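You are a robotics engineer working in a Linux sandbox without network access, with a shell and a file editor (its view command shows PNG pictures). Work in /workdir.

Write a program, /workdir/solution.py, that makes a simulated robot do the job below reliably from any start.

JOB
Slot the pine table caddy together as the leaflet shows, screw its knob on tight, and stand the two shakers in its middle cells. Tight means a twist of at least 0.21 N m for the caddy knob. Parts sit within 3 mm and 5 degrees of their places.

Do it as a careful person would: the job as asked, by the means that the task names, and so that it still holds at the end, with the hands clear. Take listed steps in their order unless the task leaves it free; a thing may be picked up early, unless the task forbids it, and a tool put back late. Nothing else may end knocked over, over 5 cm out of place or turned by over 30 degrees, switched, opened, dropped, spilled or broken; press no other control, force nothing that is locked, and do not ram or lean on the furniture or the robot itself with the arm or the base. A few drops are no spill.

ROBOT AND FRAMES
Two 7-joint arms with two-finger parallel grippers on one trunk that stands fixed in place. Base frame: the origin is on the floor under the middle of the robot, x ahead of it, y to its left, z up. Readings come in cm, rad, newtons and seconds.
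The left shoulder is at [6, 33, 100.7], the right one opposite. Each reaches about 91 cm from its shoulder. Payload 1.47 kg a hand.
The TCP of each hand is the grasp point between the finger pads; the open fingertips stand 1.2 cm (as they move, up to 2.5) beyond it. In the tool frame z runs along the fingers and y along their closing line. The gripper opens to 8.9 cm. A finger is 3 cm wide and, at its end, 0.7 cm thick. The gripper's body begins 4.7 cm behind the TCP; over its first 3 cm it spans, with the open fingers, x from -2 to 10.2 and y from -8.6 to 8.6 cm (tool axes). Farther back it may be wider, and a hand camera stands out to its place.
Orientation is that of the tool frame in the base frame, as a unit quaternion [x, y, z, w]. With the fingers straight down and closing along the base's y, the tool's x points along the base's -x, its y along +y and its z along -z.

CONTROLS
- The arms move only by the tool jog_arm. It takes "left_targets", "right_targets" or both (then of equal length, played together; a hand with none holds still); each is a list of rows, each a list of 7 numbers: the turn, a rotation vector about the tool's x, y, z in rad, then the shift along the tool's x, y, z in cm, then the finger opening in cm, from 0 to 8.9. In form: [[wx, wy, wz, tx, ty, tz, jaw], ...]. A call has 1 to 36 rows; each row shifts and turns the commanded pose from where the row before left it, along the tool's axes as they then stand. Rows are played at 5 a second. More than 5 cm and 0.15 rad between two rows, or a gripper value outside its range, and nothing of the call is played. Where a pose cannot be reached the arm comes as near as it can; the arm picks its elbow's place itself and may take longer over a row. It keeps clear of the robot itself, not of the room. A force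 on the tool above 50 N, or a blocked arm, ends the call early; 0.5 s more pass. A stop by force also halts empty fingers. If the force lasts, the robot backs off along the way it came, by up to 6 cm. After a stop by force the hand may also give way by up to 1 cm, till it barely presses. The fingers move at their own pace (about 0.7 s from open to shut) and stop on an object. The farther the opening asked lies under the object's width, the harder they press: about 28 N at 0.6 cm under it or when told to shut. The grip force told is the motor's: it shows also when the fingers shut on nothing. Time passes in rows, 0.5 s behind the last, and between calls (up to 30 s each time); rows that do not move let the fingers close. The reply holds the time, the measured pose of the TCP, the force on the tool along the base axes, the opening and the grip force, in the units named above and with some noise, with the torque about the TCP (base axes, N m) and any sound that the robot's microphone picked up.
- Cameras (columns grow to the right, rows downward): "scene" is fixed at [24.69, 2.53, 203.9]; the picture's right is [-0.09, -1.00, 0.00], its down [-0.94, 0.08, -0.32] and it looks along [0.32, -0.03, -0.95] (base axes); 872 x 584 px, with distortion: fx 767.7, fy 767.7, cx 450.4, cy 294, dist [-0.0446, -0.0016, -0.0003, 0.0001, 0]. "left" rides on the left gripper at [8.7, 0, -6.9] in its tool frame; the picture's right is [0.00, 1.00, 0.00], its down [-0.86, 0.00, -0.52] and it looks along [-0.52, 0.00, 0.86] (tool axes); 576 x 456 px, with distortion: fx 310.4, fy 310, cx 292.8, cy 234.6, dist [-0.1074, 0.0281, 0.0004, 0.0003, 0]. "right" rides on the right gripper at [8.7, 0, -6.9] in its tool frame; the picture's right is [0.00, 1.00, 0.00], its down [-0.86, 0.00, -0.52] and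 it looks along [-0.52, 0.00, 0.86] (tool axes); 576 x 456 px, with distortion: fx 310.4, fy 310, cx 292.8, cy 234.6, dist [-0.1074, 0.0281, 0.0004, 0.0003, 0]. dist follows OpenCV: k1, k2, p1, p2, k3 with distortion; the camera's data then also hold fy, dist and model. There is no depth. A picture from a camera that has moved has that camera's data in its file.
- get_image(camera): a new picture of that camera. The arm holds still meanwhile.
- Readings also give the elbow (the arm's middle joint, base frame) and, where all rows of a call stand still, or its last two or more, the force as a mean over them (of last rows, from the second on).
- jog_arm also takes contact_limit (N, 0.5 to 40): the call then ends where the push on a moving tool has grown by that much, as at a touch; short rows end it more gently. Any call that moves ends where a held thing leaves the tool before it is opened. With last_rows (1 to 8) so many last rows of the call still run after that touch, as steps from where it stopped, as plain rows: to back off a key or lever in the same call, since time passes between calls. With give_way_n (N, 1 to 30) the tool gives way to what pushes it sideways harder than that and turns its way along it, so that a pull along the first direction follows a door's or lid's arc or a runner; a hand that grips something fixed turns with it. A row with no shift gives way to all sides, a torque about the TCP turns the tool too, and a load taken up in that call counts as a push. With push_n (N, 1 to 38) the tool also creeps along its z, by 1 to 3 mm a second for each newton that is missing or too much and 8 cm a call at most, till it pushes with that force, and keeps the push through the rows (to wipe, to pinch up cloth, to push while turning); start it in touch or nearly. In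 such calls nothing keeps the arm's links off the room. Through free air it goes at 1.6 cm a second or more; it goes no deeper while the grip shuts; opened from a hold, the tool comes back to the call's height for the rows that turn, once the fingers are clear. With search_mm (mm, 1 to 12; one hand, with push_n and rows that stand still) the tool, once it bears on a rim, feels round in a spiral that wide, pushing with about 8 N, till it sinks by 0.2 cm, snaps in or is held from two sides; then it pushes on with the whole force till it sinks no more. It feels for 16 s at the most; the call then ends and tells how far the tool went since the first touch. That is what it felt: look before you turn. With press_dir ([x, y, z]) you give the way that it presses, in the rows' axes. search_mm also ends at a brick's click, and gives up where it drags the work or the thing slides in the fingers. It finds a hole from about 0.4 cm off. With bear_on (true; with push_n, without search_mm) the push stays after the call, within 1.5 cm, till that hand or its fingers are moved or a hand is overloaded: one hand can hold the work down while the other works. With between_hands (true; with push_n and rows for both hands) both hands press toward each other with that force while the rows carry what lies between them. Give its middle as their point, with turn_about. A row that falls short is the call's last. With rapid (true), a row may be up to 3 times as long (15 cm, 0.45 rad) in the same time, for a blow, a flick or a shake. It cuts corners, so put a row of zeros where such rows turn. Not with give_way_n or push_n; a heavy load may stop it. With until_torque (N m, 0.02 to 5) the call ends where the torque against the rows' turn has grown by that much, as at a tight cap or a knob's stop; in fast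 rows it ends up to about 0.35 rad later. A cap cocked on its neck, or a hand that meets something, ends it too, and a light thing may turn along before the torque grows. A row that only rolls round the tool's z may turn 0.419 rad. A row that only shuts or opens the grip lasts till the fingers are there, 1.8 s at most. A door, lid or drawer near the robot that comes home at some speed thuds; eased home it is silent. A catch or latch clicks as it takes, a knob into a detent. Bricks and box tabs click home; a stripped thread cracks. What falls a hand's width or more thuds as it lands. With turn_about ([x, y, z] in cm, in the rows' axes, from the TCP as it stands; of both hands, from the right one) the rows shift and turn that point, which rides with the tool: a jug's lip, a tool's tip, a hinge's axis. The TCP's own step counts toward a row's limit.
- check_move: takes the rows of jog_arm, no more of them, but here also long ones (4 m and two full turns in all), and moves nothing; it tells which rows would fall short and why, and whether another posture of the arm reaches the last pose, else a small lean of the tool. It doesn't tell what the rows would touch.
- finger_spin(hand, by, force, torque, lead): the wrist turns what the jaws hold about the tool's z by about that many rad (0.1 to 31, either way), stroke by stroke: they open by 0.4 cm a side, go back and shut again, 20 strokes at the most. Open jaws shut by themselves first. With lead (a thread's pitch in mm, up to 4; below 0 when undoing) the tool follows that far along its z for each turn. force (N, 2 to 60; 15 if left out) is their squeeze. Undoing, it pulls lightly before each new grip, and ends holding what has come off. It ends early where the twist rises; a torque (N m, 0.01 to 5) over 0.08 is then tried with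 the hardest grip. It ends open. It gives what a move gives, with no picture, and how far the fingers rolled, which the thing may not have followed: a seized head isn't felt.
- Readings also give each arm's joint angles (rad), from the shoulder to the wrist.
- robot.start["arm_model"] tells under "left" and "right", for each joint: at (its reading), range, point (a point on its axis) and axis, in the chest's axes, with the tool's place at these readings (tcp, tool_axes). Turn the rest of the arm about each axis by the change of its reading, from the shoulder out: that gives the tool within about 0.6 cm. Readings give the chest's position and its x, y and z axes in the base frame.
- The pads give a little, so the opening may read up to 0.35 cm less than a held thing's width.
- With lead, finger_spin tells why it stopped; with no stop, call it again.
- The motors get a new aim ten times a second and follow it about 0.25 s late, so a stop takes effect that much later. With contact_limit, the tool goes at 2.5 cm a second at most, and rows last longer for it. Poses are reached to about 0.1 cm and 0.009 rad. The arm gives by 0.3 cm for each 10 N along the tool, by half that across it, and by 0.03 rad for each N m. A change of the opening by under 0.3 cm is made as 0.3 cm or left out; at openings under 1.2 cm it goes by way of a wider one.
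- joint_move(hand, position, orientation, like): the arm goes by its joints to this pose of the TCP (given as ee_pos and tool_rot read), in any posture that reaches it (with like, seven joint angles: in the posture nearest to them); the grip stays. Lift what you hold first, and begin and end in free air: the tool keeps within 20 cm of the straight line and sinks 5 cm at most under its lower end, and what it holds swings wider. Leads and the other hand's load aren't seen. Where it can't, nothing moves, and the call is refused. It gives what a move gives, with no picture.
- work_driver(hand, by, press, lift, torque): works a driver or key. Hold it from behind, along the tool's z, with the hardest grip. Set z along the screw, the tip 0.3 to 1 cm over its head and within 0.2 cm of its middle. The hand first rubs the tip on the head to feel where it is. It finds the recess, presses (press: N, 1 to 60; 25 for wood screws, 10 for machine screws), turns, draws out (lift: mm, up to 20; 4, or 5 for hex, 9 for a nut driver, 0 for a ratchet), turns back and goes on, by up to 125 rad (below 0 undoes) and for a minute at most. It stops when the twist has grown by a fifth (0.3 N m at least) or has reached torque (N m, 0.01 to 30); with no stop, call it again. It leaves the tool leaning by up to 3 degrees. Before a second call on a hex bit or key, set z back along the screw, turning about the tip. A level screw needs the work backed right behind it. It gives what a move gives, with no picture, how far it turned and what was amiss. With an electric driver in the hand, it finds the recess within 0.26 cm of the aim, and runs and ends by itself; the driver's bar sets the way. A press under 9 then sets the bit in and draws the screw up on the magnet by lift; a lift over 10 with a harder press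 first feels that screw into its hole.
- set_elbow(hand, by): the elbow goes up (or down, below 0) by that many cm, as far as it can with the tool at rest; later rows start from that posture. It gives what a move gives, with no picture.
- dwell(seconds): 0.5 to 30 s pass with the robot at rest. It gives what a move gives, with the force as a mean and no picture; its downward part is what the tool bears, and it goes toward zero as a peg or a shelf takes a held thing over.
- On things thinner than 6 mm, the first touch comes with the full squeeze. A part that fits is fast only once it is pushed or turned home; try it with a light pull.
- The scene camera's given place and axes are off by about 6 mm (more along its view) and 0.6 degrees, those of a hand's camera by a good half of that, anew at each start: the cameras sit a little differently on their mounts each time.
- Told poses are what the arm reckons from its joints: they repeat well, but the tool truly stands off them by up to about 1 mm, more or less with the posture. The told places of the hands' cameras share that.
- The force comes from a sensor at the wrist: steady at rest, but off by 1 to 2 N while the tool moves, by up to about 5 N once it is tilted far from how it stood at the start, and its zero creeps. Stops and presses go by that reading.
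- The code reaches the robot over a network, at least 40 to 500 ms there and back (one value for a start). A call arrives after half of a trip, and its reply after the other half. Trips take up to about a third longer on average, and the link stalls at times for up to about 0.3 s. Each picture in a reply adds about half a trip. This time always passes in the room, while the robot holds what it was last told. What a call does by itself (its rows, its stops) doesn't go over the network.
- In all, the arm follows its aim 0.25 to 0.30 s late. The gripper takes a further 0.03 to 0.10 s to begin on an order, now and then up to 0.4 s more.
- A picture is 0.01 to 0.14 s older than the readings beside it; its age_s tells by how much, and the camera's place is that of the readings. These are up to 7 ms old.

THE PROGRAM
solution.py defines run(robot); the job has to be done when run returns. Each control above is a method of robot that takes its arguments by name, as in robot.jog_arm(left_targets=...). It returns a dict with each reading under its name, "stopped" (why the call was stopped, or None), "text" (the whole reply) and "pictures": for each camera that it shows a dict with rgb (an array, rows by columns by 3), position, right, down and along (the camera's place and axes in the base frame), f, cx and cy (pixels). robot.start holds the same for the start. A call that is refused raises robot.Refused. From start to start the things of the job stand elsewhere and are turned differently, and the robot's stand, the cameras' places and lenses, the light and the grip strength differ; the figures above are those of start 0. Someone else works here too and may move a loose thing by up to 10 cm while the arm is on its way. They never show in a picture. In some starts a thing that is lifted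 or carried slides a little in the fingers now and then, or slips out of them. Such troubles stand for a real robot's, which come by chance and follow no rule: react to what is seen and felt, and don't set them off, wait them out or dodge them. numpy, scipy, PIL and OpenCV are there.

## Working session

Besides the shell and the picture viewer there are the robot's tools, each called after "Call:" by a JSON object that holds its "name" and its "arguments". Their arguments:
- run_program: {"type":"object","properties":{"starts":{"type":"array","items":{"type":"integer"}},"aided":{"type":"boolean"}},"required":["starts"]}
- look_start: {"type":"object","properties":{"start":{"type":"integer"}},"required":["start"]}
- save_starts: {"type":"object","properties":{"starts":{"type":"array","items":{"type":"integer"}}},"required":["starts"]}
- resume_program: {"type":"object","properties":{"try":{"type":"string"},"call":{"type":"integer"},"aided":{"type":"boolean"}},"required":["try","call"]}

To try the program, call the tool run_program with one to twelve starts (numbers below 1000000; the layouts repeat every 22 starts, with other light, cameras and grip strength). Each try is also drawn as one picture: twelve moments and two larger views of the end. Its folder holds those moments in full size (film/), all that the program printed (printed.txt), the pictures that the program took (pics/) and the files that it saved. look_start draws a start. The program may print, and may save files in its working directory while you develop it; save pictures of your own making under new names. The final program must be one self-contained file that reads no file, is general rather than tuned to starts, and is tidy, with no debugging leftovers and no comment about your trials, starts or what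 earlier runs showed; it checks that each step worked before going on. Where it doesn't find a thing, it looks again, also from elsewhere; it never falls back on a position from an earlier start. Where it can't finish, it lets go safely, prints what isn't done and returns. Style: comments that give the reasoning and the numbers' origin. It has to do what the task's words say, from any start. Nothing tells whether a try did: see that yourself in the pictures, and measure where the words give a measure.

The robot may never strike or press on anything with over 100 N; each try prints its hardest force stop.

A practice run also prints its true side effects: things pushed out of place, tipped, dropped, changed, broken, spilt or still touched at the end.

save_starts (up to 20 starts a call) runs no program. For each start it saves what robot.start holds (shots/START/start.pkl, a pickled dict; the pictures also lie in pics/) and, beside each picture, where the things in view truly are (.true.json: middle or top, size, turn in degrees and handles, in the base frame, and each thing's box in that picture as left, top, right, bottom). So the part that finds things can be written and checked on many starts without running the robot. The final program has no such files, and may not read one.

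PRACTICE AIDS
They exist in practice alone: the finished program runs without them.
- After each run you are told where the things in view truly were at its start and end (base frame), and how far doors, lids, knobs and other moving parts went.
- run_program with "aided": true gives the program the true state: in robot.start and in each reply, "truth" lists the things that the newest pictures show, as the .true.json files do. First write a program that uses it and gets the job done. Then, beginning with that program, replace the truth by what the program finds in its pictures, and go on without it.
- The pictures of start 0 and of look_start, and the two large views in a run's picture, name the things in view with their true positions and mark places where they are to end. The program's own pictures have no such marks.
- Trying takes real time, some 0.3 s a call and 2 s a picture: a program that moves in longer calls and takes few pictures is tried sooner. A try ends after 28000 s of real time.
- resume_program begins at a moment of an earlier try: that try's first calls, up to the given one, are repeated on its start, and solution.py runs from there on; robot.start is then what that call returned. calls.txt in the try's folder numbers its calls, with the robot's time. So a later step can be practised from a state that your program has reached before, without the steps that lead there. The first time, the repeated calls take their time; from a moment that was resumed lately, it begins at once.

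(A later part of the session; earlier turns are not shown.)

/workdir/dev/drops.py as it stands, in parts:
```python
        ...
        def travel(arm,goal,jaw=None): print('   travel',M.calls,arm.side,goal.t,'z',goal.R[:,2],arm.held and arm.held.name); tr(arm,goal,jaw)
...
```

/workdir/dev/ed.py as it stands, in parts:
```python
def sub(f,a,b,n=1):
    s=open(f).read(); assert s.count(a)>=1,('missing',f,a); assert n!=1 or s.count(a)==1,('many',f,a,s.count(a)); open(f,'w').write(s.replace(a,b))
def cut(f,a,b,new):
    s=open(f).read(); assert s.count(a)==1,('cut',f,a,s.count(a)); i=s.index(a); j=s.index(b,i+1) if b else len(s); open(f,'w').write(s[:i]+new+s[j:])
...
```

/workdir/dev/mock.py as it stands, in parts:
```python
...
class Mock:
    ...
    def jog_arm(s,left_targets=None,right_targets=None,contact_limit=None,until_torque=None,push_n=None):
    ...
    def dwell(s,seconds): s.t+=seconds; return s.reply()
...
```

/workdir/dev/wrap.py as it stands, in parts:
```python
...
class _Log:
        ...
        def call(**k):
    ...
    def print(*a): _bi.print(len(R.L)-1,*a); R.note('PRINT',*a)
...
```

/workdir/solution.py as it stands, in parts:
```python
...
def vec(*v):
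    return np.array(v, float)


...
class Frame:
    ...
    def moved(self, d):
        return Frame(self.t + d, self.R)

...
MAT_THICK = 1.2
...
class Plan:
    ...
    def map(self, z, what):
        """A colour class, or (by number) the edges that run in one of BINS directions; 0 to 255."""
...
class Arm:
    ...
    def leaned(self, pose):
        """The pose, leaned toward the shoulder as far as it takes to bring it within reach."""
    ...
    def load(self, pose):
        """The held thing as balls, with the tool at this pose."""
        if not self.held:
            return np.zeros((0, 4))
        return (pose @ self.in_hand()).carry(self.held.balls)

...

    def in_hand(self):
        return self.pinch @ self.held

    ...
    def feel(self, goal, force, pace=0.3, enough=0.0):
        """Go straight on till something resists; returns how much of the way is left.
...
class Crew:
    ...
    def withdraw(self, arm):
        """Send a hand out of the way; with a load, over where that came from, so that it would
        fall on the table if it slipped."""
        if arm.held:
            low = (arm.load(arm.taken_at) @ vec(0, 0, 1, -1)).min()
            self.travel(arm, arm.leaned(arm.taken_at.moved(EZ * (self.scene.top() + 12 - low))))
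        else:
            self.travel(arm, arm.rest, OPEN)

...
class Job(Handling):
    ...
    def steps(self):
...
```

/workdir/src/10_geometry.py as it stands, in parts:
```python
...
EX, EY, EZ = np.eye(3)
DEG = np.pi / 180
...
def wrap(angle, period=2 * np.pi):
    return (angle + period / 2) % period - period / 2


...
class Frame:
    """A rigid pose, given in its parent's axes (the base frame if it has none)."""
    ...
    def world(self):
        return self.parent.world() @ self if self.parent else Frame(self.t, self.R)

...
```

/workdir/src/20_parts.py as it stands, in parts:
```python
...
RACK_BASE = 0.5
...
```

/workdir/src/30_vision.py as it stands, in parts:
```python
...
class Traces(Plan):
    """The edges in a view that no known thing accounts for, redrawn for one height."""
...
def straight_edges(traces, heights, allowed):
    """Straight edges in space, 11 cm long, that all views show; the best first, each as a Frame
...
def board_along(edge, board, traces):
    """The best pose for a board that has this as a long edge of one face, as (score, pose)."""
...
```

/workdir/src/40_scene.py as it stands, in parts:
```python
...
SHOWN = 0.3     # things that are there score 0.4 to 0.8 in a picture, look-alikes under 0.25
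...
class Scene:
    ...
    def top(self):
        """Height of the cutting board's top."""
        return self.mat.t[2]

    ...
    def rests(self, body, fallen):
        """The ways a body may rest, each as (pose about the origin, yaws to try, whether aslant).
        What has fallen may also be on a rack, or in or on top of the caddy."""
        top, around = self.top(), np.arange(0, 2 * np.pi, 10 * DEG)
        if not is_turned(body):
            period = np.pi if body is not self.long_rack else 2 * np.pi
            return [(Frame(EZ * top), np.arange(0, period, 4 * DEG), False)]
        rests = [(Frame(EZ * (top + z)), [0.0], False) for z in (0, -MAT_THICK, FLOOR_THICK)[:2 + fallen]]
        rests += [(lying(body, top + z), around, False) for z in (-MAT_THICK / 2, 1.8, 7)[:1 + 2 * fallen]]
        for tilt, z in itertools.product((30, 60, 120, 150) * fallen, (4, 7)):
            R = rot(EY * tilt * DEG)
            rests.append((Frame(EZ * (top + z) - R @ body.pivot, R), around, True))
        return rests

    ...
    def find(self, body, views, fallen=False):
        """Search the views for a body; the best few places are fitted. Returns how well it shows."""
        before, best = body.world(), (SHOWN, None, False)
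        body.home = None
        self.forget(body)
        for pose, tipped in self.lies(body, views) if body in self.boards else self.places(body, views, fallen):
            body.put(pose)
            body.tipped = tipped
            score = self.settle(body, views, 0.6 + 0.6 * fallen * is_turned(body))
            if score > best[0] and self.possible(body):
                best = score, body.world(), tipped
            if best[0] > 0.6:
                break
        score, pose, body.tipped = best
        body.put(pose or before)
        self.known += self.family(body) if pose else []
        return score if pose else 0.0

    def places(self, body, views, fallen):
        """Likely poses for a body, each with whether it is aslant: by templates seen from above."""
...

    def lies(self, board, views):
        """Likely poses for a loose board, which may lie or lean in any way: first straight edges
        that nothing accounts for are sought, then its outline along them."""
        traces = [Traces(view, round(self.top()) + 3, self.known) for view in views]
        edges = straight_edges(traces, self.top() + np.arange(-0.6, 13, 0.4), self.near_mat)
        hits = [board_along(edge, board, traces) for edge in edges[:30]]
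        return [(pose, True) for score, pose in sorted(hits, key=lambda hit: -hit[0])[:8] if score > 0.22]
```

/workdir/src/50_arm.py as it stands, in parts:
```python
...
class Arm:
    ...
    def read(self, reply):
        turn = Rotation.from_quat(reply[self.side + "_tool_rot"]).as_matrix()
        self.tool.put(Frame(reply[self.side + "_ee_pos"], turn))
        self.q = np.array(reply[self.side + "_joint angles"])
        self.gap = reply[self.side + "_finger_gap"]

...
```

```bash
cd /workdir; cat src/80_job.py
```

```text
# ---------------------------------------------------------------- the job

ON_POST = 0.9       # how far the knob slides onto the post before the thread begins
PITCH = 0.1         # of that thread
TIGHT = 0.3         # N m: well over the 0.21 asked for, and under the 0.44 at which the pads slip
CELL_AT = 3.55      # a middle cell's centre, half way between middle rail and side rail
CADDY = [block(-12, 12, -8.5, 8.5, 0, 8.6)]


class Job(Handling):

    def __init__(self, robot):
        super().__init__(robot)
        self.site = None        # the room that the caddy will take up

    # -- making room

    def choose_site(self):
        """Where on the cutting board the caddy is built: across the robot, between the racks,
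        and near enough for the far rail, the last cross board and the far cell."""
        scene, (left, right) = self.scene, self.arms
        loose = [scene.mat, scene.floor, scene.knob, *scene.shakers]
        options = []
        for x, y in itertools.product(np.arange(-7.4, 4), np.arange(-12, 12.1, 0.5)):
            site = Body("site", CADDY, scene.mat.out((x, y, 0)), scene.mat.R @ spin(np.pi / 2))
            if scene.clearance(site.carry(site.balls), loose) < 1.5:
                continue
            rail = Frame(site.out((0, -RAIL_AT, 8)), site.R @ tool_axes(np.pi, 30 * DEG))
            cross = Frame(site.out((10.2, 0, 13)), site.R @ tool_axes(-np.pi / 2, 35 * DEG))
            cell = Frame(site.out((0, -CELL_AT, 19.5)), tool_axes(0))
            spare = min(left.spare(rail), right.spare(cross), max(a.spare(cell) for a in self.arms))
            crowd = sum(self.in_the_way(b, site) for b in loose[2:])
            options.append((min(spare, 1.5) + 0.1 * spare - 0.5 * crowd, site))
        if not options:
            raise Trouble("there is no room to build the caddy")
        self.site = max(options, key=lambda option: option[0])[1]

    @staticmethod
    def in_the_way(body, site):
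        """Whether a loose thing is too near the caddy for the hands to work on either."""
        balls = body.world().carry(body.balls)
        return (site.distance(balls[:, :3]) - balls[:, 3]).min() < 2.8

    def spots(self, body, arms):
        """Free places on the cutting board or beside it, from where one of the arms can go on."""
        scene, options = self.scene, []
        ignore = [scene.mat, body]
        for x, y in itertools.product(np.arange(-13.5, 12, 1.5), np.arange(-49.5, 50, 1.5)):
            if 33.5 < abs(y) < 40:      # not on the cutting board's rim
                continue
            point = scene.mat.out((x, y, 0))
            point[2] = scene.support(point)
            # The knob is laid pointing away, so it can't roll toward the table's edge.
            pose = lying(body, 0).moved(point) if body is scene.knob else Frame(point)
            if body is scene.knob and x < -11.5:
                continue
            body_balls = pose.carry(body.balls)
            room = min(scene.clearance(body_balls, ignore),
                       (self.site.distance(body_balls[:, :3]) - body_balls[:, 3]).min() - 2)
            spare = max(arm.spare(Frame(point + 13 * EZ, tool_axes(0))) for arm in arms)
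            if room > 1.2:
                cost = 0.6 * (4 - min(room, 4)) + 0.8 * (1.5 - min(spare, 1.5))
                options.append((cost + 0.01 * norm(point - self.site.t), pose))
        goals = []
        for cost, pose in sorted(options, key=lambda option: option[0]):
            if all(norm(pose.t - goal.pose.t) > 2.9 for goal in goals) and len(goals) < 120:
                goals += [Goal(p, 1, cost) for p in ([pose] if body is scene.knob else turns(pose, 18))]
        return goals

    def put_aside(self, body, arms=None):
        if not self.set_down(body, lambda: self.spots(body, arms or self.arms)):
            raise Trouble(f"there is no way to put the {body.name} aside")

    def cell_arms(self):
        """The arm that reaches straight down into the far cell best, as a list."""
        cell = Frame(self.site.out((0, -CELL_AT, 19.5)), tool_axes(0))
        return [max(self.arms, key=lambda arm: arm.spare(cell))]

    def place_floor(self):
        scene = self.scene
        self.choose_site()
        for _ in range(6):
            crowd = [b for b in (*scene.shakers, scene.knob) if self.in_the_way(b, self.site)]
            shift, _ = scene.floor.apart(self.site)
            askew = abs(wrap(heading(scene.floor.R[:, 0]) - heading(self.site.R[:, 0]), np.pi))
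            if crowd:
                self.put_aside(crowd[0], None if crowd[0] is scene.knob else self.cell_arms())
            elif shift < 0.8 and askew < 4 * DEG:
                # The floor is the same turned by half; its axes are taken as those of the site.
                if scene.floor.R[:, 0] @ self.site.R[:, 0] < 0:
                    scene.floor.put(scene.floor @ Frame(R=spin(np.pi)))
                self.site.put(scene.floor.world(), scene.floor)
                return
            elif not self.set_down(scene.floor, lambda: [Goal(p, 1, 0) for p in turns(self.site, 2)]):
                raise Trouble("the caddy floor is out of reach")
        raise Trouble("the caddy floor doesn't stay in its place")

    # -- the leaflet's steps; seats are in the floor's axes (x to the left, y toward the robot)

    def place_board(self, board, place, yaw, entry):
        seat = Frame(place, spin(yaw), self.scene.floor)
        if not self.fit_in(board, [Goal(p, entry, 0) for p in turns(seat, 2)]):
            raise Trouble(f"the {board.name} is out of reach")

    def place_side_rail(self, k):
        """The far one first; its tabs go 1 cm into the floor."""
        place = (0, (-RAIL_AT, RAIL_AT)[k], FLOOR_THICK - TAB)
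        self.place_board(self.scene.side_rails[1 - k], place, 0, TAB)

    def place_cross_board(self, k):
        """It meets the side rails 4.6 cm above the floor."""
        place = (-CROSS_AT[k], 0, FLOOR_THICK)
        self.place_board(self.scene.cross_boards[k], place, np.pi / 2, 4.6)

    def place_middle_rail(self):
        self.place_board(self.scene.middle_rail, (0, 0, FLOOR_THICK), 0, POST_TOP - FLOOR_THICK)

    def bring(self, body, goals, arms, **options):
        """Fit a loose thing in; if no arm can do that in one go, by way of a place between."""
        for _ in range(3):
            if self.fit_in(body, goals, **options):
                return
            self.put_aside(body, arms)
        raise Trouble(f"the {body.name} is out of reach")

    def place_knob(self):
        seat = Frame(EZ * (POST_TOP - ON_POST), parent=self.scene.floor)
        self.bring(self.scene.knob, [Goal(p, ON_POST, 0) for p in turns(seat, 24)], self.arms)

    def place_shaker(self, k):
        """The far cell first, for the shaker that is nearer to the arm that can reach it."""
        scene, arms = self.scene, self.cell_arms() if k == 0 else self.arms
        free = [b for b in scene.shakers if not b.home]
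        seat = Frame((0, (-CELL_AT, CELL_AT)[k], FLOOR_THICK), parent=scene.floor)
        # One that is in a hand, or was left on the caddy, comes first.
        body = min(free, key=lambda b: (b.parent is None, not self.in_the_way(b, self.site),
                                        not stands(b), norm(b.middle() - arms[0].shoulder)))
        if not stands(body) and body.parent is None:
            self.put_aside(body, arms)
        # In the cell's middle the glass would graze the knob's bulb on its way down.
        self.bring(body, [Goal(p, 7.2, 0) for p in turns(seat, 36)], arms, aside=0.45)

    # -- screwing the knob on

    def holds(self, arm):
        """Grips on an arm's own side that keep the caddy from turning: the end of the outer cross
        board that sticks out toward the robot, or the end of the middle rail."""
        floor, s = self.scene.floor.world(), arm.sign
        for tilt in (45, 55, 70):
            for place, yaw, width, cost in (((10.2 * s, 10.0, 6.8), -90, 0.8, 0),
                                            ((9.6 * s, 0, 9.3), 90 + 90 * s, 1.4, 0.5)):
                pose = floor @ Frame(place, tool_axes(yaw * DEG, tilt * DEG))
                yield Grip(pose, pose.t, width, width + 2.0, cost)

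    def plan_screwing(self):
        """The turning arm, the other arm's grip, and the first and last yaw of a stroke."""
        scene, options = self.scene, []
        top = scene.knob.world().out(6.1 * EZ)
        arm = max(self.arms, key=lambda a: a.spare(Frame(top, tool_axes(0))))
        yaws = arm.azimuth(top) + np.arange(130, -131, -13) * DEG
        hands = [arm.balls(Frame(top, tool_axes(yaw)), gap=4.5) for yaw in yaws]
        for grip in self.holds(arm.other):
            cost = (grip.cost + arm.other.strain([grip.pose], 4)[0] + self.crowding(
                arm.other, grip.pose, (grip.width, grip.opening), scene.family(scene.floor)))
            holder = arm.other.balls(grip.pose, gap=grip.width)
            free = [between(hand, holder) > APART for hand in hands]
            runs = [list(run) for ok, run in itertools.groupby(range(len(yaws)), free.__getitem__) if ok]
            run = max(runs, key=len, default=[])
            if len(run) > 8:
                options.append((cost - 0.1 * len(run), grip, yaws[run[0]], yaws[run[-1]]))
        cost, *choice = min(options, key=lambda option: option[0], default=[np.inf])
        if cost == np.inf:
            raise Trouble("there is no way to hold the caddy while its knob is turned")
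        return arm, *choice

    def hold_caddy(self, arm, grip):
        floor = self.scene.floor
        own = floor.world().inverse() @ grip.pose
        self.travel(arm, grip.pose.moved(6 * EZ), OPEN)
        if not self.sees(floor, [arm.look()]):
            raise Trouble("the caddy isn't where it was")
        pose = floor.world() @ own
        arm.jaw = grip.opening
        arm.go(pose.moved(5 * EZ))
        if arm.feel(pose, 6, 0.5, 0.2) > 0.3:
            raise Trouble("the holding hand met the caddy too soon")
        arm.set_jaw(0)
        if abs(arm.gap - grip.width) > 0.3:
            raise Trouble("the holding hand didn't get hold of the caddy")

    def stroke(self, arm, start, angle, step, **options):
        """Grip the knob, turn it by an angle, let go and turn back; returns (turned, stopped)."""
        arm.set_jaw(0)
        if not 2.6 < arm.gap < 3.4:
            raise Trouble("the knob isn't between the fingers")
        count, before = int(np.ceil(abs(angle) / step)), arm.twist(arm.tool)
        row = vec(0, 0, 1, 0, 0, PITCH / (2 * np.pi)) * angle / count
        stopped = arm.play([row] * count, **options)
        turned = before - arm.twist(arm.tool)
        arm.set_jaw(4.5)
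        back = arm.twist(arm.tool) - arm.twist(start)
        count = int(np.ceil(abs(back) / 0.38)) or 1
        arm.play([vec(0, 0, back / count, 0, 0, 0)] * count + [np.zeros(6)])
        # The hand may have given way; put it over the post again, at the height it has come to.
        start = Frame(np.r_[start.t[:2], arm.tool.t[2]], start.R)
        if not arm.at(start, 0.08, DEG):
            arm.go(start)
        return turned, "torque" in stopped

    def tighten_knob(self):
        scene, knob = self.scene, self.scene.knob
        if not knob.home:
            self.place_knob()
        arm, grip, first, last = self.plan_screwing()
        self.withdraw(arm)
        self.hold_caddy(arm.other, grip)
        height = 6.1 + knob.t[2]
        self.travel(arm, arm.leaned(Frame(scene.floor.out(EZ * (height + 5)), tool_axes(first))), OPEN)
        if not self.sees(knob, [arm.look()]):
            knob.put(knob.world())
            knob.home = None
            raise Trouble("the knob isn't on its post")
        start = Frame(scene.floor.out(EZ * height), tool_axes(first))
        arm.jaw = 5.0
        arm.go(arm.path(arm.tool.world(), start.moved(3 * EZ)))
        if arm.feel(start, 6, 0.5, 0.2) > 0.3:
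            raise Trouble("the turning hand met the knob too soon")
        # The thread is six turns long. A push sets it in; quick strokes end as the twist rises.
        total, stopped = self.stroke(arm, start, first - last, 0.3, push_n=5)
        while not stopped and total < 10 * 2 * np.pi:
            turned, stopped = self.stroke(arm, start, first - last, 0.36, until_torque=0.2)
            total += max(turned, 0.5)
        # The reading at rest relaxes, so tight means: a fresh grip meets that twist again at once.
        tight = False
        for _ in range(6 if stopped else 0):
            turned, stopped = self.stroke(arm, start, 1.5, 0.1, until_torque=TIGHT)
            tight = stopped and turned < 0.4
            if tight:
                break
        self.let_go_of_all()
        seat = Frame(EZ * (FLOOR_THICK + scene.middle_rail.high[2]), parent=scene.floor)
        knob.put(seat.world(), scene.floor)
        if not tight:
            raise Trouble("the knob doesn't get tight")
        if not self.verify(arm, knob, seat):
            raise Trouble("the knob doesn't sit on the middle rail")

    # -- the whole

    def let_go_of_all(self):
        """Open the hands that carry nothing, and lift them clear."""
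        for arm in sorted(self.arms, key=lambda a: -a.tool.t[2]):
            if not arm.held and arm.jaw != OPEN:
                arm.jaw = max(arm.jaw, round(min(arm.gap + 1.5, OPEN), 1))
                arm.move(arm.path(arm.tool.world(), arm.tool.moved(5.5 * EZ)), pace=2)
                arm.set_jaw(OPEN)

    def steps(self):
        partial = functools.partial
        return [("find the parts", self.survey),
                ("lay the caddy floor ready", self.place_floor),
                *[(f"slot in side rail {k + 1}", partial(self.place_side_rail, k)) for k in range(2)],
                *[(f"slot in cross board {k + 1}", partial(self.place_cross_board, k)) for k in range(4)],
                ("slot in the middle rail", self.place_middle_rail),
                ("put the knob on the post", self.place_knob),
                ("screw the knob tight", self.tighten_knob),
                *[(f"stand shaker {k + 1} in its cell", partial(self.place_shaker, k)) for k in range(2)]]

    def attempt(self, name, step):
        """Do a step; after trouble, get clear, take stock and try again."""
        self.failures, self.shunned = 0, []
        for count in range(7):
            try:
                if count and step != self.survey:
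                    self.let_go_of_all()
                    self.take_stock()
                step()
                return True
            except Dropped as slip:
                self.lose(slip.body)
                print(f"{name}: {slip}")
            except Trouble as trouble:
                self.failures += 1
                print(f"{name}: {trouble}")
        return False

    def finish(self):
        """Put back what is still held, and take the hands away."""
        for arm in self.arms:
            with contextlib.suppress(Trouble):
                if arm.held:
                    pose = arm.taken_at
                    self.travel(arm, arm.leaned(pose.moved(3.5 * EZ)))
                    arm.feel(pose.moved(-0.5 * EZ), 5, enough=0.8)
                    self.release(arm)
        with contextlib.suppress(Trouble):
            self.let_go_of_all()
            for arm in self.arms:
                self.withdraw(arm)


def run(robot):
    job = Job(robot)
    steps = job.steps()
    while steps and job.attempt(*steps[0]):
        steps.pop(0)
    job.finish()
    print("Not done: " + "; ".join(name for name, _ in steps) if steps else "The caddy is done.")
```

```bash
cd /workdir; cat dev/build.sh dev/batch.sh dev/wrap.py dev/ed.py; cat dev/drops.py; cat /tmp/hook2.py; wc -l dev/mock.py dev/phys.py
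```

```text
#!/bin/bash
cd /workdir; cat src/*.py > solution.py; [ "$1" = final ] || cat dev/wrap.py >> solution.py; python -m py_compile solution.py && wc -l solution.py
#!/bin/bash
# dev/batch.sh TAG "starts" opts...   -> /tmp/mock/TAG_N.txt
t=$1; s=$2; shift 2; mkdir -p /tmp/mock; cd /workdir
echo $s | tr ' ' '\n' | xargs -P 2 -I{} sh -c "timeout 900 python dev/mock.py {} $* > /tmp/mock/${t}_{}.txt 2>&1"
for n in $s; do grep -v -E ' OK t|^   (seated|set down|travel|touch|joint_move)' /tmp/mock/${t}_$n.txt | cut -c1-200 | head -14; done


# ---- DEV LOGGING
import pickle as _pk, traceback as _tb, time as _time, builtins as _bi
class _Log:
    def __init__(s, robot):
        s.r=robot; s.start=robot.start; s.Refused=robot.Refused; s.L=[('start',{},s.pack(robot.start))]; s.f=open('trace.txt','w'); s.t=0
    def pack(s,d):
        d=dict(d); d['pictures']={k:dict(p,rgb=cv2.imencode('.png',np.asarray(p['rgb']))[1]) for k,p in (d.get('pictures') or {}).items()}; return d
    def note(s,*a): _bi.print(len(s.L)-1,'t%.0f'%s.t,*a,file=s.f,flush=True)
    def __getattr__(s,name):
        def call(**k):
            who='>'.join(f.name for f in _tb.extract_stack()[:-1] if f.name not in ('run','_run','attempt','call','play','<module>','<listcomp>') and 'solution' in f.filename)
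            try: r=getattr(s.r,name)(**k)
            except s.Refused as e:
                s.L.append((name,k,str(e))); s.note(name,'REFUSED',e); raise
            s.L.append((name,k,s.pack(r if name=='get_image' else dict(r,pictures=None)))); s.t=r.get('time',s.t)
            h=k.get('hand') or k.get('camera') or ('left' if 'left_targets' in k else 'right')
            if name=='get_image': s.note('pic',h[0],who); return r
            f=lambda v:' '.join('%.2f'%x for x in v)
            s.note(name[:3],h[0],who,{a:b for a,b in k.items() if a in('contact_limit','until_torque','push_n')} or '','p',f(r[h+'_ee_pos']),'g',r[h+'_finger_gap'],'F',f(r[h+'_wrist_force']),'Tz',r[h+'_torque'][2],'q',f(r[h+'_joint angles']),'STOP '+r['stopped'][:50] if r['stopped'] else '',*[l for l in r['text'].split('\n') if 'sound' in l.lower() or 'heard' in l.lower()])
            return r
        return call
_run=run
def run(robot):
    global print
    R=_Log(robot)
    def print(*a): _bi.print(len(R.L)-1,*a); R.note('PRINT',*a)
    att=Job.attempt
    def attempt(self,name,step):
        ok=att(self,name,step); R.note('==',name,ok); return ok
    Job.attempt=attempt
    try: _run(R)
    except Exception: _bi.print(_tb.format_exc()[-1500:])
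    finally:
        _pk.dump(R.L,open('log.pkl','wb')); _bi.print('time',R.t,'calls',len(R.L))
def sub(f,a,b,n=1):
    s=open(f).read(); assert s.count(a)>=1,('missing',f,a); assert n!=1 or s.count(a)==1,('many',f,a,s.count(a)); open(f,'w').write(s.replace(a,b))
def cut(f,a,b,new):
    s=open(f).read(); assert s.count(a)==1,('cut',f,a,s.count(a)); i=s.index(a); j=s.index(b,i+1) if b else len(s); open(f,'w').write(s[:i]+new+s[j:])
G,P,V,S,A,C,H,J=['/workdir/src/'+x for x in ('10_geometry.py','20_parts.py','30_vision.py','40_scene.py','50_arm.py','60_crew.py','70_handling.py','80_job.py')]; M='/workdir/dev/mock.py'
"""python dev/drops.py START steps=2,3 seeds=0,1,2 [v=1] [pics=1] [pdb=file]: forks the mock at each step and drops that step's part"""
import sys,io,traceback
exec(compile(open('/workdir/dev/mock.py').read().replace("if __name__=='__main__': main()",""),'mock','exec'),globals())
n=int(sys.argv[1]); loud={k:OPT.pop(k) for k in ('v','pics','loud') if k in OPT}; M=Mock(n); job=Job(M); want=[int(x.split(':')[0]) for x in OPT.get('cases',OPT.get('steps','2,3,4,5,6,7,8,9,11,12')).split(',')]
def child(k,seed,name,step):
    OPT.update(loud); OPT['slip']='all'; M.rng=np.random.default_rng(1000*n+100*k+seed); t0=M.t; c0=time.time(); buf=io.StringIO(); ho=[0]
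    f=Job.hand_over
    def hand_over(s,*a): ho[0]+=1; return f(s,*a)
    Job.hand_over=hand_over
    if OPT.get('hook'): globals().update(seed=seed); exec(open(OPT["hook"]).read(),globals())
    if loud.get('v'):
        tr=job.travel
        def travel(arm,goal,jaw=None): print('   travel',M.calls,arm.side,goal.t,'z',goal.R[:,2],arm.held and arm.held.name); tr(arm,goal,jaw)
        job.travel=travel
    with contextlib.redirect_stdout(sys.stdout if loud else buf):
        try: ok=job.attempt(name,step)
        except Exception: print(traceback.format_exc()[-400:]); ok=False
    L=[l.strip().replace(name+': ','') for l in buf.getvalue().split('\n') if l.strip() and not any(w in l for w in ('SLIP','slipped','seated','set down'))]
    print(f'{n} s{k} r{seed}','ok' if ok else 'FAIL','ho%d t%.0f cpu%.0f'%(ho[0],M.t-t0,time.time()-c0),' | '.join(dict.fromkeys(L)).replace('fell to mat ','').replace('axes up ','')[:330],flush=True)
for k,(name,step) in enumerate(job.steps()[:max(want)+1]):
    if k in want:
        for seed in ([int(c.split(':')[1]) for c in OPT['cases'].split(',') if int(c.split(':')[0])==k] if 'cases' in OPT else map(int,OPT.get('seeds','0,1').split(','))):
            sys.stdout.flush()
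            if os.fork()==0: child(k,seed,name,step); os._exit(0)
            os.wait()
    if k<max(want):
        with contextlib.redirect_stdout(io.StringIO()): ok=job.attempt(name,step)
        if not ok: print(n,'parent failed',name); break
_ba=board_along; _lies=Scene.lies
def lies(s,board,views):
    hits=[]
    def ba(*a): r=_ba(*a); hits.append(r); return r
    globals()['board_along']=ba; r=_lies(s,board,views); tb=[b for b in M.W.boards if hasattr(b,'fell')][0]
    print('LIES',len(views),[(round(float(sc),2),round(float(norm(p.out(board.pivot)-tb.middle())),1)) for sc,p in sorted(hits,key=lambda h:-h[0])[:5]]); return r
Scene.lies=lies
_f=Scene.find
def find(s,b,*a):
    r=_f(s,b,*a); print('FIND',b.name,'%.2f'%r,min(norm(x.middle()-b.middle()) for x in M.W.known if x.shapes is b.shapes).round(2)); return r
Scene.find=find
  206 dev/mock.py
   44 dev/phys.py
  250 total
```

```bash
cd /workdir
python - <<'E'
exec(open('dev/ed.py').read())
cut(S,'    def lies(self','', '''    def lies(self, board, views):
        """Likely poses for a loose board. It may stand, or lie or lean in any way: for that,
        straight edges that nothing accounts for are sought, then its outline along them."""
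        yield from ((pose, True) for pose, _ in self.places(board, views, False))
        traces = [Traces(view, round(self.top()) + 3, self.known) for view in views]
        edges = straight_edges(traces, self.top() + np.arange(-0.6, 13, 0.4), self.near_mat)
        hits = [board_along(edge, board, traces) for edge in edges[:30]]
        yield from ((pose, True) for _, pose in sorted(hits, key=lambda hit: -hit[0])[:10])
''')
sub(S,'''            return [(Frame(EZ * top), np.arange(0, period, 4 * DEG), False)]''','''            height = top + RACK_BASE * (body in self.boards)
            return [(Frame(EZ * height), np.arange(0, period, 4 * DEG), False)]''')
sub(S,'''        before, best = body.world(), (SHOWN, None, False)
''','''        # A board's long edges fit many things, so more is asked of it.
        before, best = body.world(), (SHOWN * (1.4 if body in self.boards else 1), None, False)
''')
E
cat dev/mock.py | sed -n 1,206p
```

```text
"""offline mock: python dev/mock.py START [slip=N] [move=name] [slide=N] [pics=1] [upto=k] [v=1]"""
import sys,glob,json,pickle,time,os
os.environ['OMP_NUM_THREADS']=os.environ['OPENBLAS_NUM_THREADS']='1'
for f in sorted(glob.glob('/workdir/src/[1-9]*.py')): exec(compile(open(f).read(),f,'exec'))
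cv2.setNumThreads(1); np.set_printoptions(precision=2,suppress=True,linewidth=170)
OPT=dict(a.split('=') for a in sys.argv[2:] if '=' in a)
COL={'caddy floor':(205,133,66),'side rail':(200,140,75),'cross board':(215,183,128),'middle rail':(140,76,40),'cutting board':(150,186,158),'long rack':(200,200,200),'short rack':(200,200,200),'hand':(35,35,38)}
def convex(shape,name):
    if isinstance(shape,Prism): return [(n,o,shape.low,shape.high,COL[name]) for n,o in shape.solids]
    out=[]; c=np.array(circle(1,n=20))
    for h0,h1,r0,r1 in zip(shape.h,shape.h[1:],shape.r,shape.r[1:]):
        if h1-h0<.05: continue
        k=(r1-r0)/(h1-h0); n=np.c_[c,np.full(20,-k)]; o=np.full(20,r0-k*h0); s=norm(n,axis=1); r=max(r0,r1,.4*(name=='middle rail'))
        if name=='middle rail': n,o,s,h1=np.c_[c,np.zeros(20)],np.full(20,.4),np.ones(20),h1+.005
        col={'knob':(200,150,35) if h1<2 else (130,70,42),'salt shaker':(235,235,235) if h1<8.1 else (150,150,152),'pepper shaker':(45,45,42) if h1<8.1 else (150,150,152),'middle rail':(40,25,15)}.get(name,(170,170,170))
        out.append((np.vstack([n/s[:,None],EZ,-EZ]),np.r_[o/s,h1,-h0],vec(-r,-r,h0),vec(r,r,h1),col))
    return out
def inside(b,p):
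    p=b.world().into(p); return np.any([((p@n.T-o)<0).all(1) for s in b.shapes for n,o,*_ in convex(s,b.name)],0)
exec(open('/workdir/dev/phys.py').read())
class Refused(Exception): pass
class Mock:
    Refused=Refused
    def __init__(s,n):
        s.start=pickle.load(open(f'/workdir/shots/{n%22}/start.pkl','rb')); s.rng=rng=np.random.default_rng(n); T={}
        for f in glob.glob(f'/workdir/shots/{n%22}/pics/*.true.json')+glob.glob(f'/workdir/shots/{n%22+22}/pics/*scene.true.json'):
            for t in json.load(open(f))['things']: T.setdefault(t['name'],t)
        W=s.W=Scene(); W.shakers[0].name,W.shakers[1].name='salt shaker','pepper shaker'; m=T['middle rail']; R=spin(wrap(m['yaw']*DEG,np.pi)); W.mat.put(Frame(np.r_[m['centre'][:2],74.7]-R@vec(0,32,0),R))
        W.long_rack.put(W.mat@Frame((0,26,0))); W.short_rack.put(W.mat@Frame((5.5,-25.2,0)))
        t=T['caddy floor']; W.floor.put(Frame((*t['centre'][:2],74.7),spin(t['yaw']*DEG)))
        W.known=[W.mat,W.floor,W.long_rack,W.short_rack,*W.boards]
        for b,nm in ((W.knob,'caddy knob'),(W.shakers[0],'salt shaker'),(W.shakers[1],'pepper shaker')):
            t=T[nm]; c=np.array(t['centre'])
            if t['tilt']<5: b.put(Frame(c-EZ*4.8))
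            else:
                y=t['yaw']*DEG
                if t['tilt']>95 and (W.support(c+spin(y)@EX*3)>W.support(c-spin(y)@EX*3)): y+=np.pi
                elif t['tilt']<95 and (n//22+n)%2: y+=np.pi
                b.put(Frame(c*[1,1,0],spin(y))@lying(b,74.7)); W.lay(b)
            W.known.append(b)
        s.A={h:Arm(s,h) for h in ('left','right')}; s.t=0; s.calls=0; s.lifts=0; s.turned=0; s.warned={}; s.npic=0; s.slip=None
        for a in s.A.values():
            a.cmd=a.tool.world(); a.fix=a.links(a.q)[0].inverse()@a.tool; a.err=Frame(rng.normal(0,.3,3),rot(rng.normal(0,.005,3))); a.bias=rng.normal(0,.03,3); a.B=rng.normal(0,.04,(3,7)); a.true=Frame(a.tool.t,a.tool.R); a.body=None
        p=s.start['pictures']['left']; s.K={k:p[k] for k in ('f','fy','cx','cy','dist')}
        u,v=np.meshgrid(np.arange(576.),np.arange(456.)); K=np.array([[p['f'],0,p['cx']],[0,p['fy'],p['cy']],[0,0,1]])
        xy=cv2.undistortPoints(np.stack([u,v],-1).reshape(-1,1,2),K,np.array(p['dist'])).reshape(456,576,2); s.rays=np.dstack([xy,u*0+1]).astype('f4')
        s.cam=Frame((8.67,0,-6.99),np.array([EY,(-.856,0,-.5169),(-.5169,0,.856)]).T); s.cache={}
    def warn(s,k,m):
        if s.calls>s.warned.get(k,-9)+1: print('   !! call',s.calls,k,m)
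        s.warned[k]=s.calls
    def reply(s,stopped=None):
        s.calls+=1; s.t+=.8; d={'stopped':stopped,'time':s.t,'text':''}
        for h,a in s.A.items(): d.update({h+'_ee_pos':a.tool.t.tolist(),h+'_tool_rot':Rotation.from_matrix(a.tool.R).as_quat().tolist(),h+'_joint angles':a.q.tolist(),h+'_finger_gap':a.gap,h+'_wrist_force':[0,0,0],h+'_torque':[0,0,0]})
        return d
    def ik(s,a,pose,it=6):
        q=a.q.copy()
        for i in range(it):
            now,ax,pt=a.links(q); J=np.c_[np.cross(ax,now.t-pt),ax].T; now=now@a.fix; e=np.r_[pose.t-now.t,30*rotvec(pose.R@now.R.T)]; J[3:]*=30
            if norm(e)<.01: break
            P=J.T@np.linalg.inv(J@J.T+.5*np.eye(6)); d=P@e
            q=np.clip(q+d*min(1,.3/max(abs(d).max(),1e-9)),*a.limits); q[3]=max(q[3],.45)
        s.setq(a,q)
    def setq(s,a,q): a.q=q; a.tool.put(a.links(q)[0]@a.fix); a.true.put(a.tool.moved(a.bias+a.B@np.sin(q)))
    def seats(s,b):
        F=FLOOR_THICK; P={'side rail':[((0,y,F-1),0) for y in (-6.8,6.8)],'cross board':[((x,0,F),np.pi/2) for x in CROSS_AT],'middle rail':[((0,0,F),0)],'knob':[((0,0,9.2-min(s.turned,37.7)/62.8),0)],'caddy floor':[]}.get(b.name,[((0,y,F),0) for y in (-3.55,3.55)])
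        for t,y in P:
            seat=s.W.floor.world()@Frame(t,spin(y)); w=b.world(); e=(w.t-seat.t); L=0 if is_turned(b) else b.high[0]
            if w.R[:,0]@seat.R[:,0]<0: seat=seat@Frame(R=spin(np.pi))
            lat=max(abs(seat.into(w.out((x,0,0)))-(x,0,0))[:2].max() for x in (-L,L))
            if lat<(.8 if 'shaker' in b.name else .17) and lean(b)<6*DEG: return seat,lat,e[2]
    def contact(s,a):
        W=s.W; fam=W.family(a.body) if a.body else []
        hb=a.true.carry(hand_balls(round(a.gap,1)))
        for b in W.besides(fam+[getattr(a,'fixed',None)]):
            d=(b.distance(hb[:,:3])-hb[:,3]).min()
            if d<-.1: return f'{a.side} hand in {b.name} {d:.2f}'
        if (hb[:,2]-hb[:,3]).min()<73.5: return 'hand in table'
        if a.body:
            st=s.seats(a.body)
            if st: return 'seated' if st[2]<0 else None
            lb=a.body.world().carry(a.body.balls)
            if is_turned(a.body) and stands(a.body): lb=a.body.world().carry(np.vstack([a.body.balls[2:],np.c_[circle(1,n=8),np.zeros((8,2))]]))
            for b in W.besides(fam):
                d=(b.distance(lb[:,:3])-lb[:,3]).min()
                if d<(-.25 if 'rack' in b.name else -.03): return f'{a.body.name} in {b.name} {d:.2f}'
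            if (lb[:,2]-lb[:,3]).min()<73.47: return 'load in table'
    def fall(s,b,slip=False):
        W=s.W; st=s.seats(b); w=b.world()
        if st and st[2]<(1.5 if not slip else .5):
            if not(b is W.knob and s.turned): print('   seated',b.name,'lateral %.2f high %.2f lean %.1f'%(st[1],st[2],lean(b)/DEG))
            b.put(Frame(np.r_[w.t[:2],st[0].t[2]]) if 'shaker' in b.name else st[0],W.floor); return
        if slip and b is not W.floor:
            drop(W,b,s.vel+s.rng.normal(0,3,3),s.rng.normal(0,1,3)); m=W.mat.into(b.middle()); print('   fell to mat',m,'axes up',b.R[2]); b.fell=True
            if m[0]<-20 or m[0]>17: print('   !! off the table')
            return
        if is_turned(b) and not stands(b):
            b.put(Frame(np.r_[b.middle()[:2],0],spin(heading(w.R[:,2])))@lying(b,74.7)); W.lay(b); return
        if not is_turned(b) and b is not W.floor: print('   let fall',b.name); drop(W,b,np.zeros(3),s.rng.normal(0,.3,3)); return
        z=W.support(w.t) if b is not W.floor else 74.7; print('   set down',b.name,w.t,'drop %.2f lean %.1f'%(w.t[2]-z,lean(b)/DEG)); b.put(Frame(np.r_[w.t[:2],z],swing(w.R[:,2],EZ)@w.R))
    def fingers(s,a,jaw):
        if a.body or getattr(a,'fixed',None):
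            if jaw>a.gap:
                s.slip=None
                b,a.body,a.fixed,a.gap=a.body,None,None,jaw; o=s.A['left' if a.side=='right' else 'right']
                if b and getattr(o,'fixed',None) is b: o.body,o.fixed=b,None; b.put(b.world(),o.true)
                elif b: s.fall(b)
            return
        if jaw<a.gap:
            ys=np.arange(-a.gap/2,a.gap/2,.02); tip=fingertip(max(jaw,2) if jaw else 2)
            for b in s.W.known[1:]:
                if norm(b.middle()-a.true.t)>16: continue
                P=np.array([(x,y,tip-z) for x in (-1.3,0,1.3) for z in (.1,.6,1.2,2) for y in ys]) if not 'rack' in b.name else np.zeros((1,3))+99
                for dx in ((0,) if b is not s.W.floor else (0,.3,-.3,.6,-.6)):
                    y=P[inside(b,a.true.out(P+(dx,0,0))),1]
                    if len(y): break
                if len(y) and np.ptp(y)>jaw:
                    if np.ptp(y)>6.5 and jaw==0:
                        tip=fingertip(np.ptp(y)); 
                    a.gap=np.ptp(y); mid=(y.max()+y.min())/2
                    if abs(mid)>.25: print('   grasp off centre',b.name,round(mid,2))
                    if b.parent is s.W.floor and (not is_turned(b) or b is s.W.knob) or any(o.body is b for o in s.A.values()): a.fixed=b; return
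                    b.put(b.world(),a.true); b.t[1]-=mid; a.body=b; s.lifts+=1; a.z0=a.true.t[2]; a.way=0
                    if str(s.lifts) in OPT.get('slip','').split(','): s.slip=float(OPT.get('after',12))
                    if OPT.get('slip','') and any(k in b.name for k in OPT['slip'].split(',')+['']*(OPT['slip']=='all')) and not hasattr(b,'fell'): s.slip=s.rng.uniform(4,45)
                    if str(s.lifts) in OPT.get('slide','').split(','): a.slide=True
                    return
        a.gap=jaw
    def jog_arm(s,left_targets=None,right_targets=None,contact_limit=None,until_torque=None,push_n=None):
        a=s.A['left' if left_targets else 'right']; o=s.A['right' if left_targets else 'left']; rows=left_targets or right_targets; stop=None
        if not 1<=len(rows)<=36: raise Refused('rows')
        for r in rows:
            roll=abs(r[0])+abs(r[1])<1e-9
            if norm(r[:3])>(.419 if roll else .15) or norm(r[3:6])>5 or not 0<=r[6]<=8.9: raise Refused(f'row {np.array(r)}')
        for r in rows:
            r=np.array(r); s.fingers(a,r[6]); s.t+=.2; n=int(norm(r[3:6])/(.05 if contact_limit else 1.5))+1; c0=a.cmd; c1=c0@Frame(r[3:6],rot(r[:3]))
            if getattr(a,'fixed',None) is s.W.knob and r[2]:
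                s.turned+=r[2]; s.W.knob.t[2]=9.2-min(s.turned,37.7)/62.8; s.torque=max(0,s.turned-37.7)*.24
                if until_torque and s.torque>until_torque: s.turned+=r[2]*.5; stop='the torque grew by the amount asked'
            for k in range(1,n+1 if np.any(r[:6]) else 0):
                a.cmd=c0.toward(c1,k/n); s.ik(a,a.cmd); c=s.contact(a)
                if a.body: a.way+=norm(r[3:6])/n
                if a.body and getattr(a,'slide',0) and a.way>10:
                    a.slide=False; a.body.put(a.true@Frame((.3,0,.3),rot(EY*7*DEG))@a.true.inverse()@a.body.world(),a.true); print('   SLIDE',a.body.name)
                if a.body and s.slip and a.way>s.slip:
                    s.vel=(c1.t-c0.t)/.2; b,a.body,a.gap,s.slip=a.body,None,0,None; print('   SLIP',b.name); s.fall(b,True); stop='the held thing left the tool'; break
                if c and contact_limit: stop='the force on the tool changed by as much as was asked'; OPT.get('v') and print('   touch',c); break
                if c and not(c=='seated' or a.body and a.way<1): s.warn('HIT',c)
                d=between(a.balls(),o.balls())
                if d<.5: s.warn('ARMS',d)
                for b in s.W.known:
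                    if b.name==OPT.get('move','').replace('_',' ') and norm(b.middle()-a.true.t)<15:
                        OPT['move']=''; t=b.t.copy()
                        for _ in range(99):
                            b.t=t+spin(s.rng.uniform(0,7))@EX*s.rng.uniform(4,10)
                            if s.W.clearance(b.carry(b.balls),s.W.family(b)+[s.W.mat])>.5 and s.W.support(b.middle())==s.W.support(b.middle()-b.t+t): break
                        print('   MOVED',b.name,b.t-t)
            if stop: a.cmd=a.tool.world(); break
        if not a.at(a.cmd): s.warn('SHORT',(a.side,a.tool.apart(a.cmd),a.q)); a.cmd=a.tool.world(); stop='fell short'
        return s.reply(stop)
    def joint_move(s,hand,position,orientation,like=None):
        a=s.A[hand]; a.cmd=Frame(position,Rotation.from_quat(orientation).as_matrix())
        if like is None: raise Refused('no like')
        q0=a.q.copy(); p0=a.tool.t.copy()
        for u in np.linspace(0,1,15):
            s.setq(a,q0+u*(like-q0)); c=s.contact(a); c and s.warn('HIT jm',c); d=between(*[x.balls() for x in s.A.values()]); d<.5 and s.warn('ARMS jm',d)
            v=a.tool.t-p0; w=unit(a.cmd.t-p0); dev=norm(v-w*np.clip(v@w,0,norm(a.cmd.t-p0)))
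            if dev>20 or a.tool.t[2]<min(p0[2],a.cmd.t[2])-5: s.warn('JM path',(dev,a.tool.t))
        s.jm=getattr(s,'jm',0)+1
        s.setq(a,np.array(like)); s.ik(a,a.cmd,20); s.t+=3; OPT.get('v') and print('   joint_move',hand); return s.reply()
    def dwell(s,seconds): s.t+=seconds; return s.reply()
    def get_image(s,camera):
        a=s.A[camera]; C=a.true@s.cam@a.err; told=a.tool@s.cam
        pic=dict(s.K,position=told.t,right=told.R[:,0],down=told.R[:,1],along=told.R[:,2],rgb=np.zeros((456,576,3))); V=View.__new__(View); V.focal=vec(s.K['f'],s.K['fy']); V.centre=vec(s.K['cx'],s.K['cy']); V.dist=s.K['dist']; V.camera=lambda:C
        img=np.zeros((456,576,3),'f4')+(170,131,82); Z=np.full((456,576),1e9,'f4'); light=unit(vec(-.35,.5,1))
        for b in s.W.known+[Body('hand',hand_shapes(round(x.gap,1)),x.true.t,x.true.R) for x in s.A.values()]:
            w=b.world(); eye=w.into(C.t); M=(w.R.T@C.R).astype('f4')
            for sh in b.shapes:
                if id(sh) not in s.cache: s.cache[id(sh),b.name]=s.cache.get((id(sh),b.name)) or convex(sh,b.name)
                for n,o,lo,hi,col in s.cache[id(sh),b.name]:
                    P=w.out(np.array(list(itertools.product(*[np.linspace(x,y,4) for x,y in zip(lo,hi)])))); P=P[C.into(P)[:,2]>.3]
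                    if not len(P): continue
                    uv=V.project(P); (u0,v0),(u1,v1)=np.clip(uv.min(0)-4,0,(576,456)).astype(int),np.clip(uv.max(0)+5,0,(576,456)).astype(int)
                    if u1<=u0 or v1<=v0: continue
                    ray=s.rays[v0:v1,u0:u1]; room=o-n@eye; enter=np.zeros(ray.shape[:2],'f4'); leave=enter+1e8; k=np.zeros(enter.shape,'u1')
                    for j,(nn,rm) in enumerate(zip((n@M).astype('f4'),room.astype('f4'))):
                        rate=ray@nn+1e-9; t=rm/rate; up=(rate<0)&(t>enter); enter[up]=t[up]; k[up]=j; np.minimum(leave,t,out=leave,where=rate>0)
                    hit=(enter<leave)&(enter>0)&(enter<Z[v0:v1,u0:u1]); c=(.6+.4*(n@w.R.T@light))[k[hit]][:,None]*col
                    if b is s.W.floor and sh is b.shapes[0]:
                        p=np.abs(eye+(ray[hit]@M.T)*enter[hit][:,None]); c[(abs(p[:,0]-6.8)<1.525)&(abs(p[:,1]-6.8)<.475)]=(45,28,15)
                    Z[v0:v1,u0:u1][hit]=enter[hit]; img[v0:v1,u0:u1][hit]=c
        pic['rgb']=np.clip(cv2.GaussianBlur(img,(0,0),.7)+s.rng.standard_normal(img.shape,'f4')*2,0,255).astype('u1'); s.npic+=1
        if OPT.get('pics'): os.makedirs('/tmp/mp',exist_ok=True); cv2.imwrite('/tmp/mp/%03d_%s.png'%(s.calls,camera),pic['rgb'][...,::-1])
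        s.reply(); s.t-=.4; return {'pictures':{camera:pic}}
def main():
    if OPT.get('sol'):
        G={}; exec(compile(open('/workdir/solution.py').read(),'solution.py','exec'),G); os.chdir('/tmp'); return G['run'](Mock(int(sys.argv[1])))
    n=int(sys.argv[1]); M=Mock(n); t0=time.time(); job=Job(M)
    if OPT.get('v'):
        tr=job.travel
        def travel(arm,goal,jaw=None): print('   travel',M.calls,arm.side,goal.t,'twist %.0f tilt %.0f'%(arm.twist(goal)/DEG,angle_between(goal.R[:,2],-EZ)/DEG),arm.held and arm.held.name); tr(arm,goal,jaw)
        job.travel=travel
    for k,(name,step) in enumerate(job.steps()[:int(OPT.get('upto',99))]):
        ok=job.attempt(name,step); print(n,name,'OK' if ok else 'FAILED','t %.0f calls %d pics %d cpu %.0f'%(M.t,M.calls,M.npic,time.time()-t0),job.site.world().t if k==1 and ok else '',flush=True)
        if not ok: break
    job.finish(); print(n,'END torque %.2f'%getattr(M,'torque',0),'t %.0f jm %d'%(M.t,M.jm),'in caddy',len(M.W.family(M.W.floor))-1,[M.W.floor.into(b.world().t) for b in M.W.shakers])
if __name__=='__main__': main()
```

```bash
cd /workdir; python - <<'E'
exec(open('dev/ed.py').read())
sub(A,'''    def in_hand(self):
''','''    def over_source(self, height):
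        """The tool's pose over where the load came from, with the load's underside at this height."""
        low = (self.load(self.taken_at) @ vec(0, 0, 1, -1)).min()
        return self.taken_at.moved(EZ * (height - low))

    def in_hand(self):
''')
sub(C,'''            low = (arm.load(arm.taken_at) @ vec(0, 0, 1, -1)).min()
            self.travel(arm, arm.leaned(arm.taken_at.moved(EZ * (self.scene.top() + 12 - low))))
''','''            self.travel(arm, arm.leaned(arm.over_source(self.scene.top() + 12)))
''')
sub(J,'''                    pose = arm.taken_at
                    self.travel(arm, arm.leaned(pose.moved(3.5 * EZ)))
                    arm.feel(pose.moved(-0.5 * EZ), 5, enough=0.8)
''','''                    self.travel(arm, arm.leaned(arm.taken_at.moved(3.5 * EZ)))
                    arm.feel(arm.over_source(self.scene.top() - MAT_THICK - 0.5), 5, enough=0.8)
''')
E
cat > dev/inject.py <<'E'


# ---- DEV: injected drops
_play=Arm.play; _hold=Arm.hold; _INJ={'steps':None,'k':0,'left':None}
_att0=Job.attempt
def _attempt(self,name,step):
    if _INJ['steps'] is None:
        rob=self.arms[0].robot; rng=_INJ['rng']=np.random.default_rng(int(np.asarray(rob.start['pictures']['scene']['rgb']).sum()))
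        _INJ['steps']=[int(rng.integers(2,9))]*(rng.random()<PB)+[9]*(rng.random()<PK)+[int(rng.integers(11,13))]*(rng.random()<PS); print('INJECT',_INJ['steps'])
    _INJ['k']=[n for n,_ in self.steps()].index(name); return _att0(self,name,step)
Job.attempt=_attempt
def _hold2(self,body,point):
    _hold(self,body,point)
    if _INJ['k'] in _INJ['steps']: _INJ['steps'].remove(_INJ['k']); _INJ['left']=int(_INJ['rng'].integers(8,24))
Arm.hold=_hold2
def _play2(self,rows,**o):
    if self.held and _INJ['left'] is not None and not o:
        if len(rows)<=_INJ['left']: _INJ['left']-=len(rows)
        else:
            n=_INJ['left']; _INJ['left']=None
            R=[[*map(float,r),0.0 if i<n else min(self.gap+1.2,8.9)] for i,r in enumerate([*rows,np.zeros(6)][:n+2])]
            self.robot.jog_arm(**{self.side+'_targets':R}); self.robot.dwell(seconds=0.5)
            return self.call('jog_arm',**{self.side+'_targets':[[0.0]*7]*4})
    return _play(self,rows,**o)
Arm.play=_play2
PB,PK,PS=0.7,0.5,0.3
E
cat > dev/build.sh <<'E'
#!/bin/bash
cd /workdir; cat src/*.py > solution.py; [ "$1" = final ] || cat dev/wrap.py >> solution.py; [ "$1" = inject ] && cat dev/inject.py >> solution.py; python -m py_compile solution.py && wc -l solution.py
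E
(timeout 560 python dev/drops.py 0 cases=2:0,7:0,9:0,9:1,11:0,12:0 > /tmp/d0.txt 2>&1 &) ; timeout 560 python dev/drops.py 5 cases=8:0,9:0,9:1,9:2,11:0,12:0 > /tmp/d5.txt 2>&1; sleep 5; cat /tmp/d0.txt /tmp/d5.txt | cut -c1-300
```

```text
0 s2 r0 ok ho0 t65 cpu9 [ 0.06 25.82  4.17] [0.11 0.11 0.99]
0 s7 r0 FAIL ho0 t58 cpu47 [  2.52 -36.66   0.82] [-0.    0.83 -0.56] | the cross board is out of reach
0 s9 r0 ok ho0 t68 cpu15 [ -7.93 -32.44   1.38] [-0.   -1.    0.07]
0 s9 r1 ok ho0 t68 cpu14 [ -9.06 -46.36   0.18] [-0.97 -0.22  0.07]
0 s11 r0 ok ho0 t85 cpu28 [-10.31 -16.91   4.8 ] [-0.  0.  1.]
0 s12 r0 ok ho0 t114 cpu35 [-10.39 -29.47   1.9 ] [-0.    1.   -0.02]
5 s8 r0 ok ho0 t76 cpu12 [-3.89 23.03  4.1 ] [ 0. -0.  1.]
5 s9 r0 ok ho0 t73 cpu16 [-15.13 -42.82   0.18] [-0.97  0.22  0.07]
5 s9 r1 ok ho0 t76 cpu16 [-11.12 -43.68   0.18] [ 0.97 -0.22  0.07]
5 s9 r2 ok ho0 t72 cpu15 [-14.71 -43.22   0.18] [-0.97 -0.22  0.07]
5 s11 r0 ok ho0 t83 cpu25 [-10.15 -20.65   4.8 ] [-0.  0.  1.]
5 s12 r0 ok ho0 t177 cpu121 [ 0.24 43.57  0.7 ] [ 0.42  0.91 -0.02]
```

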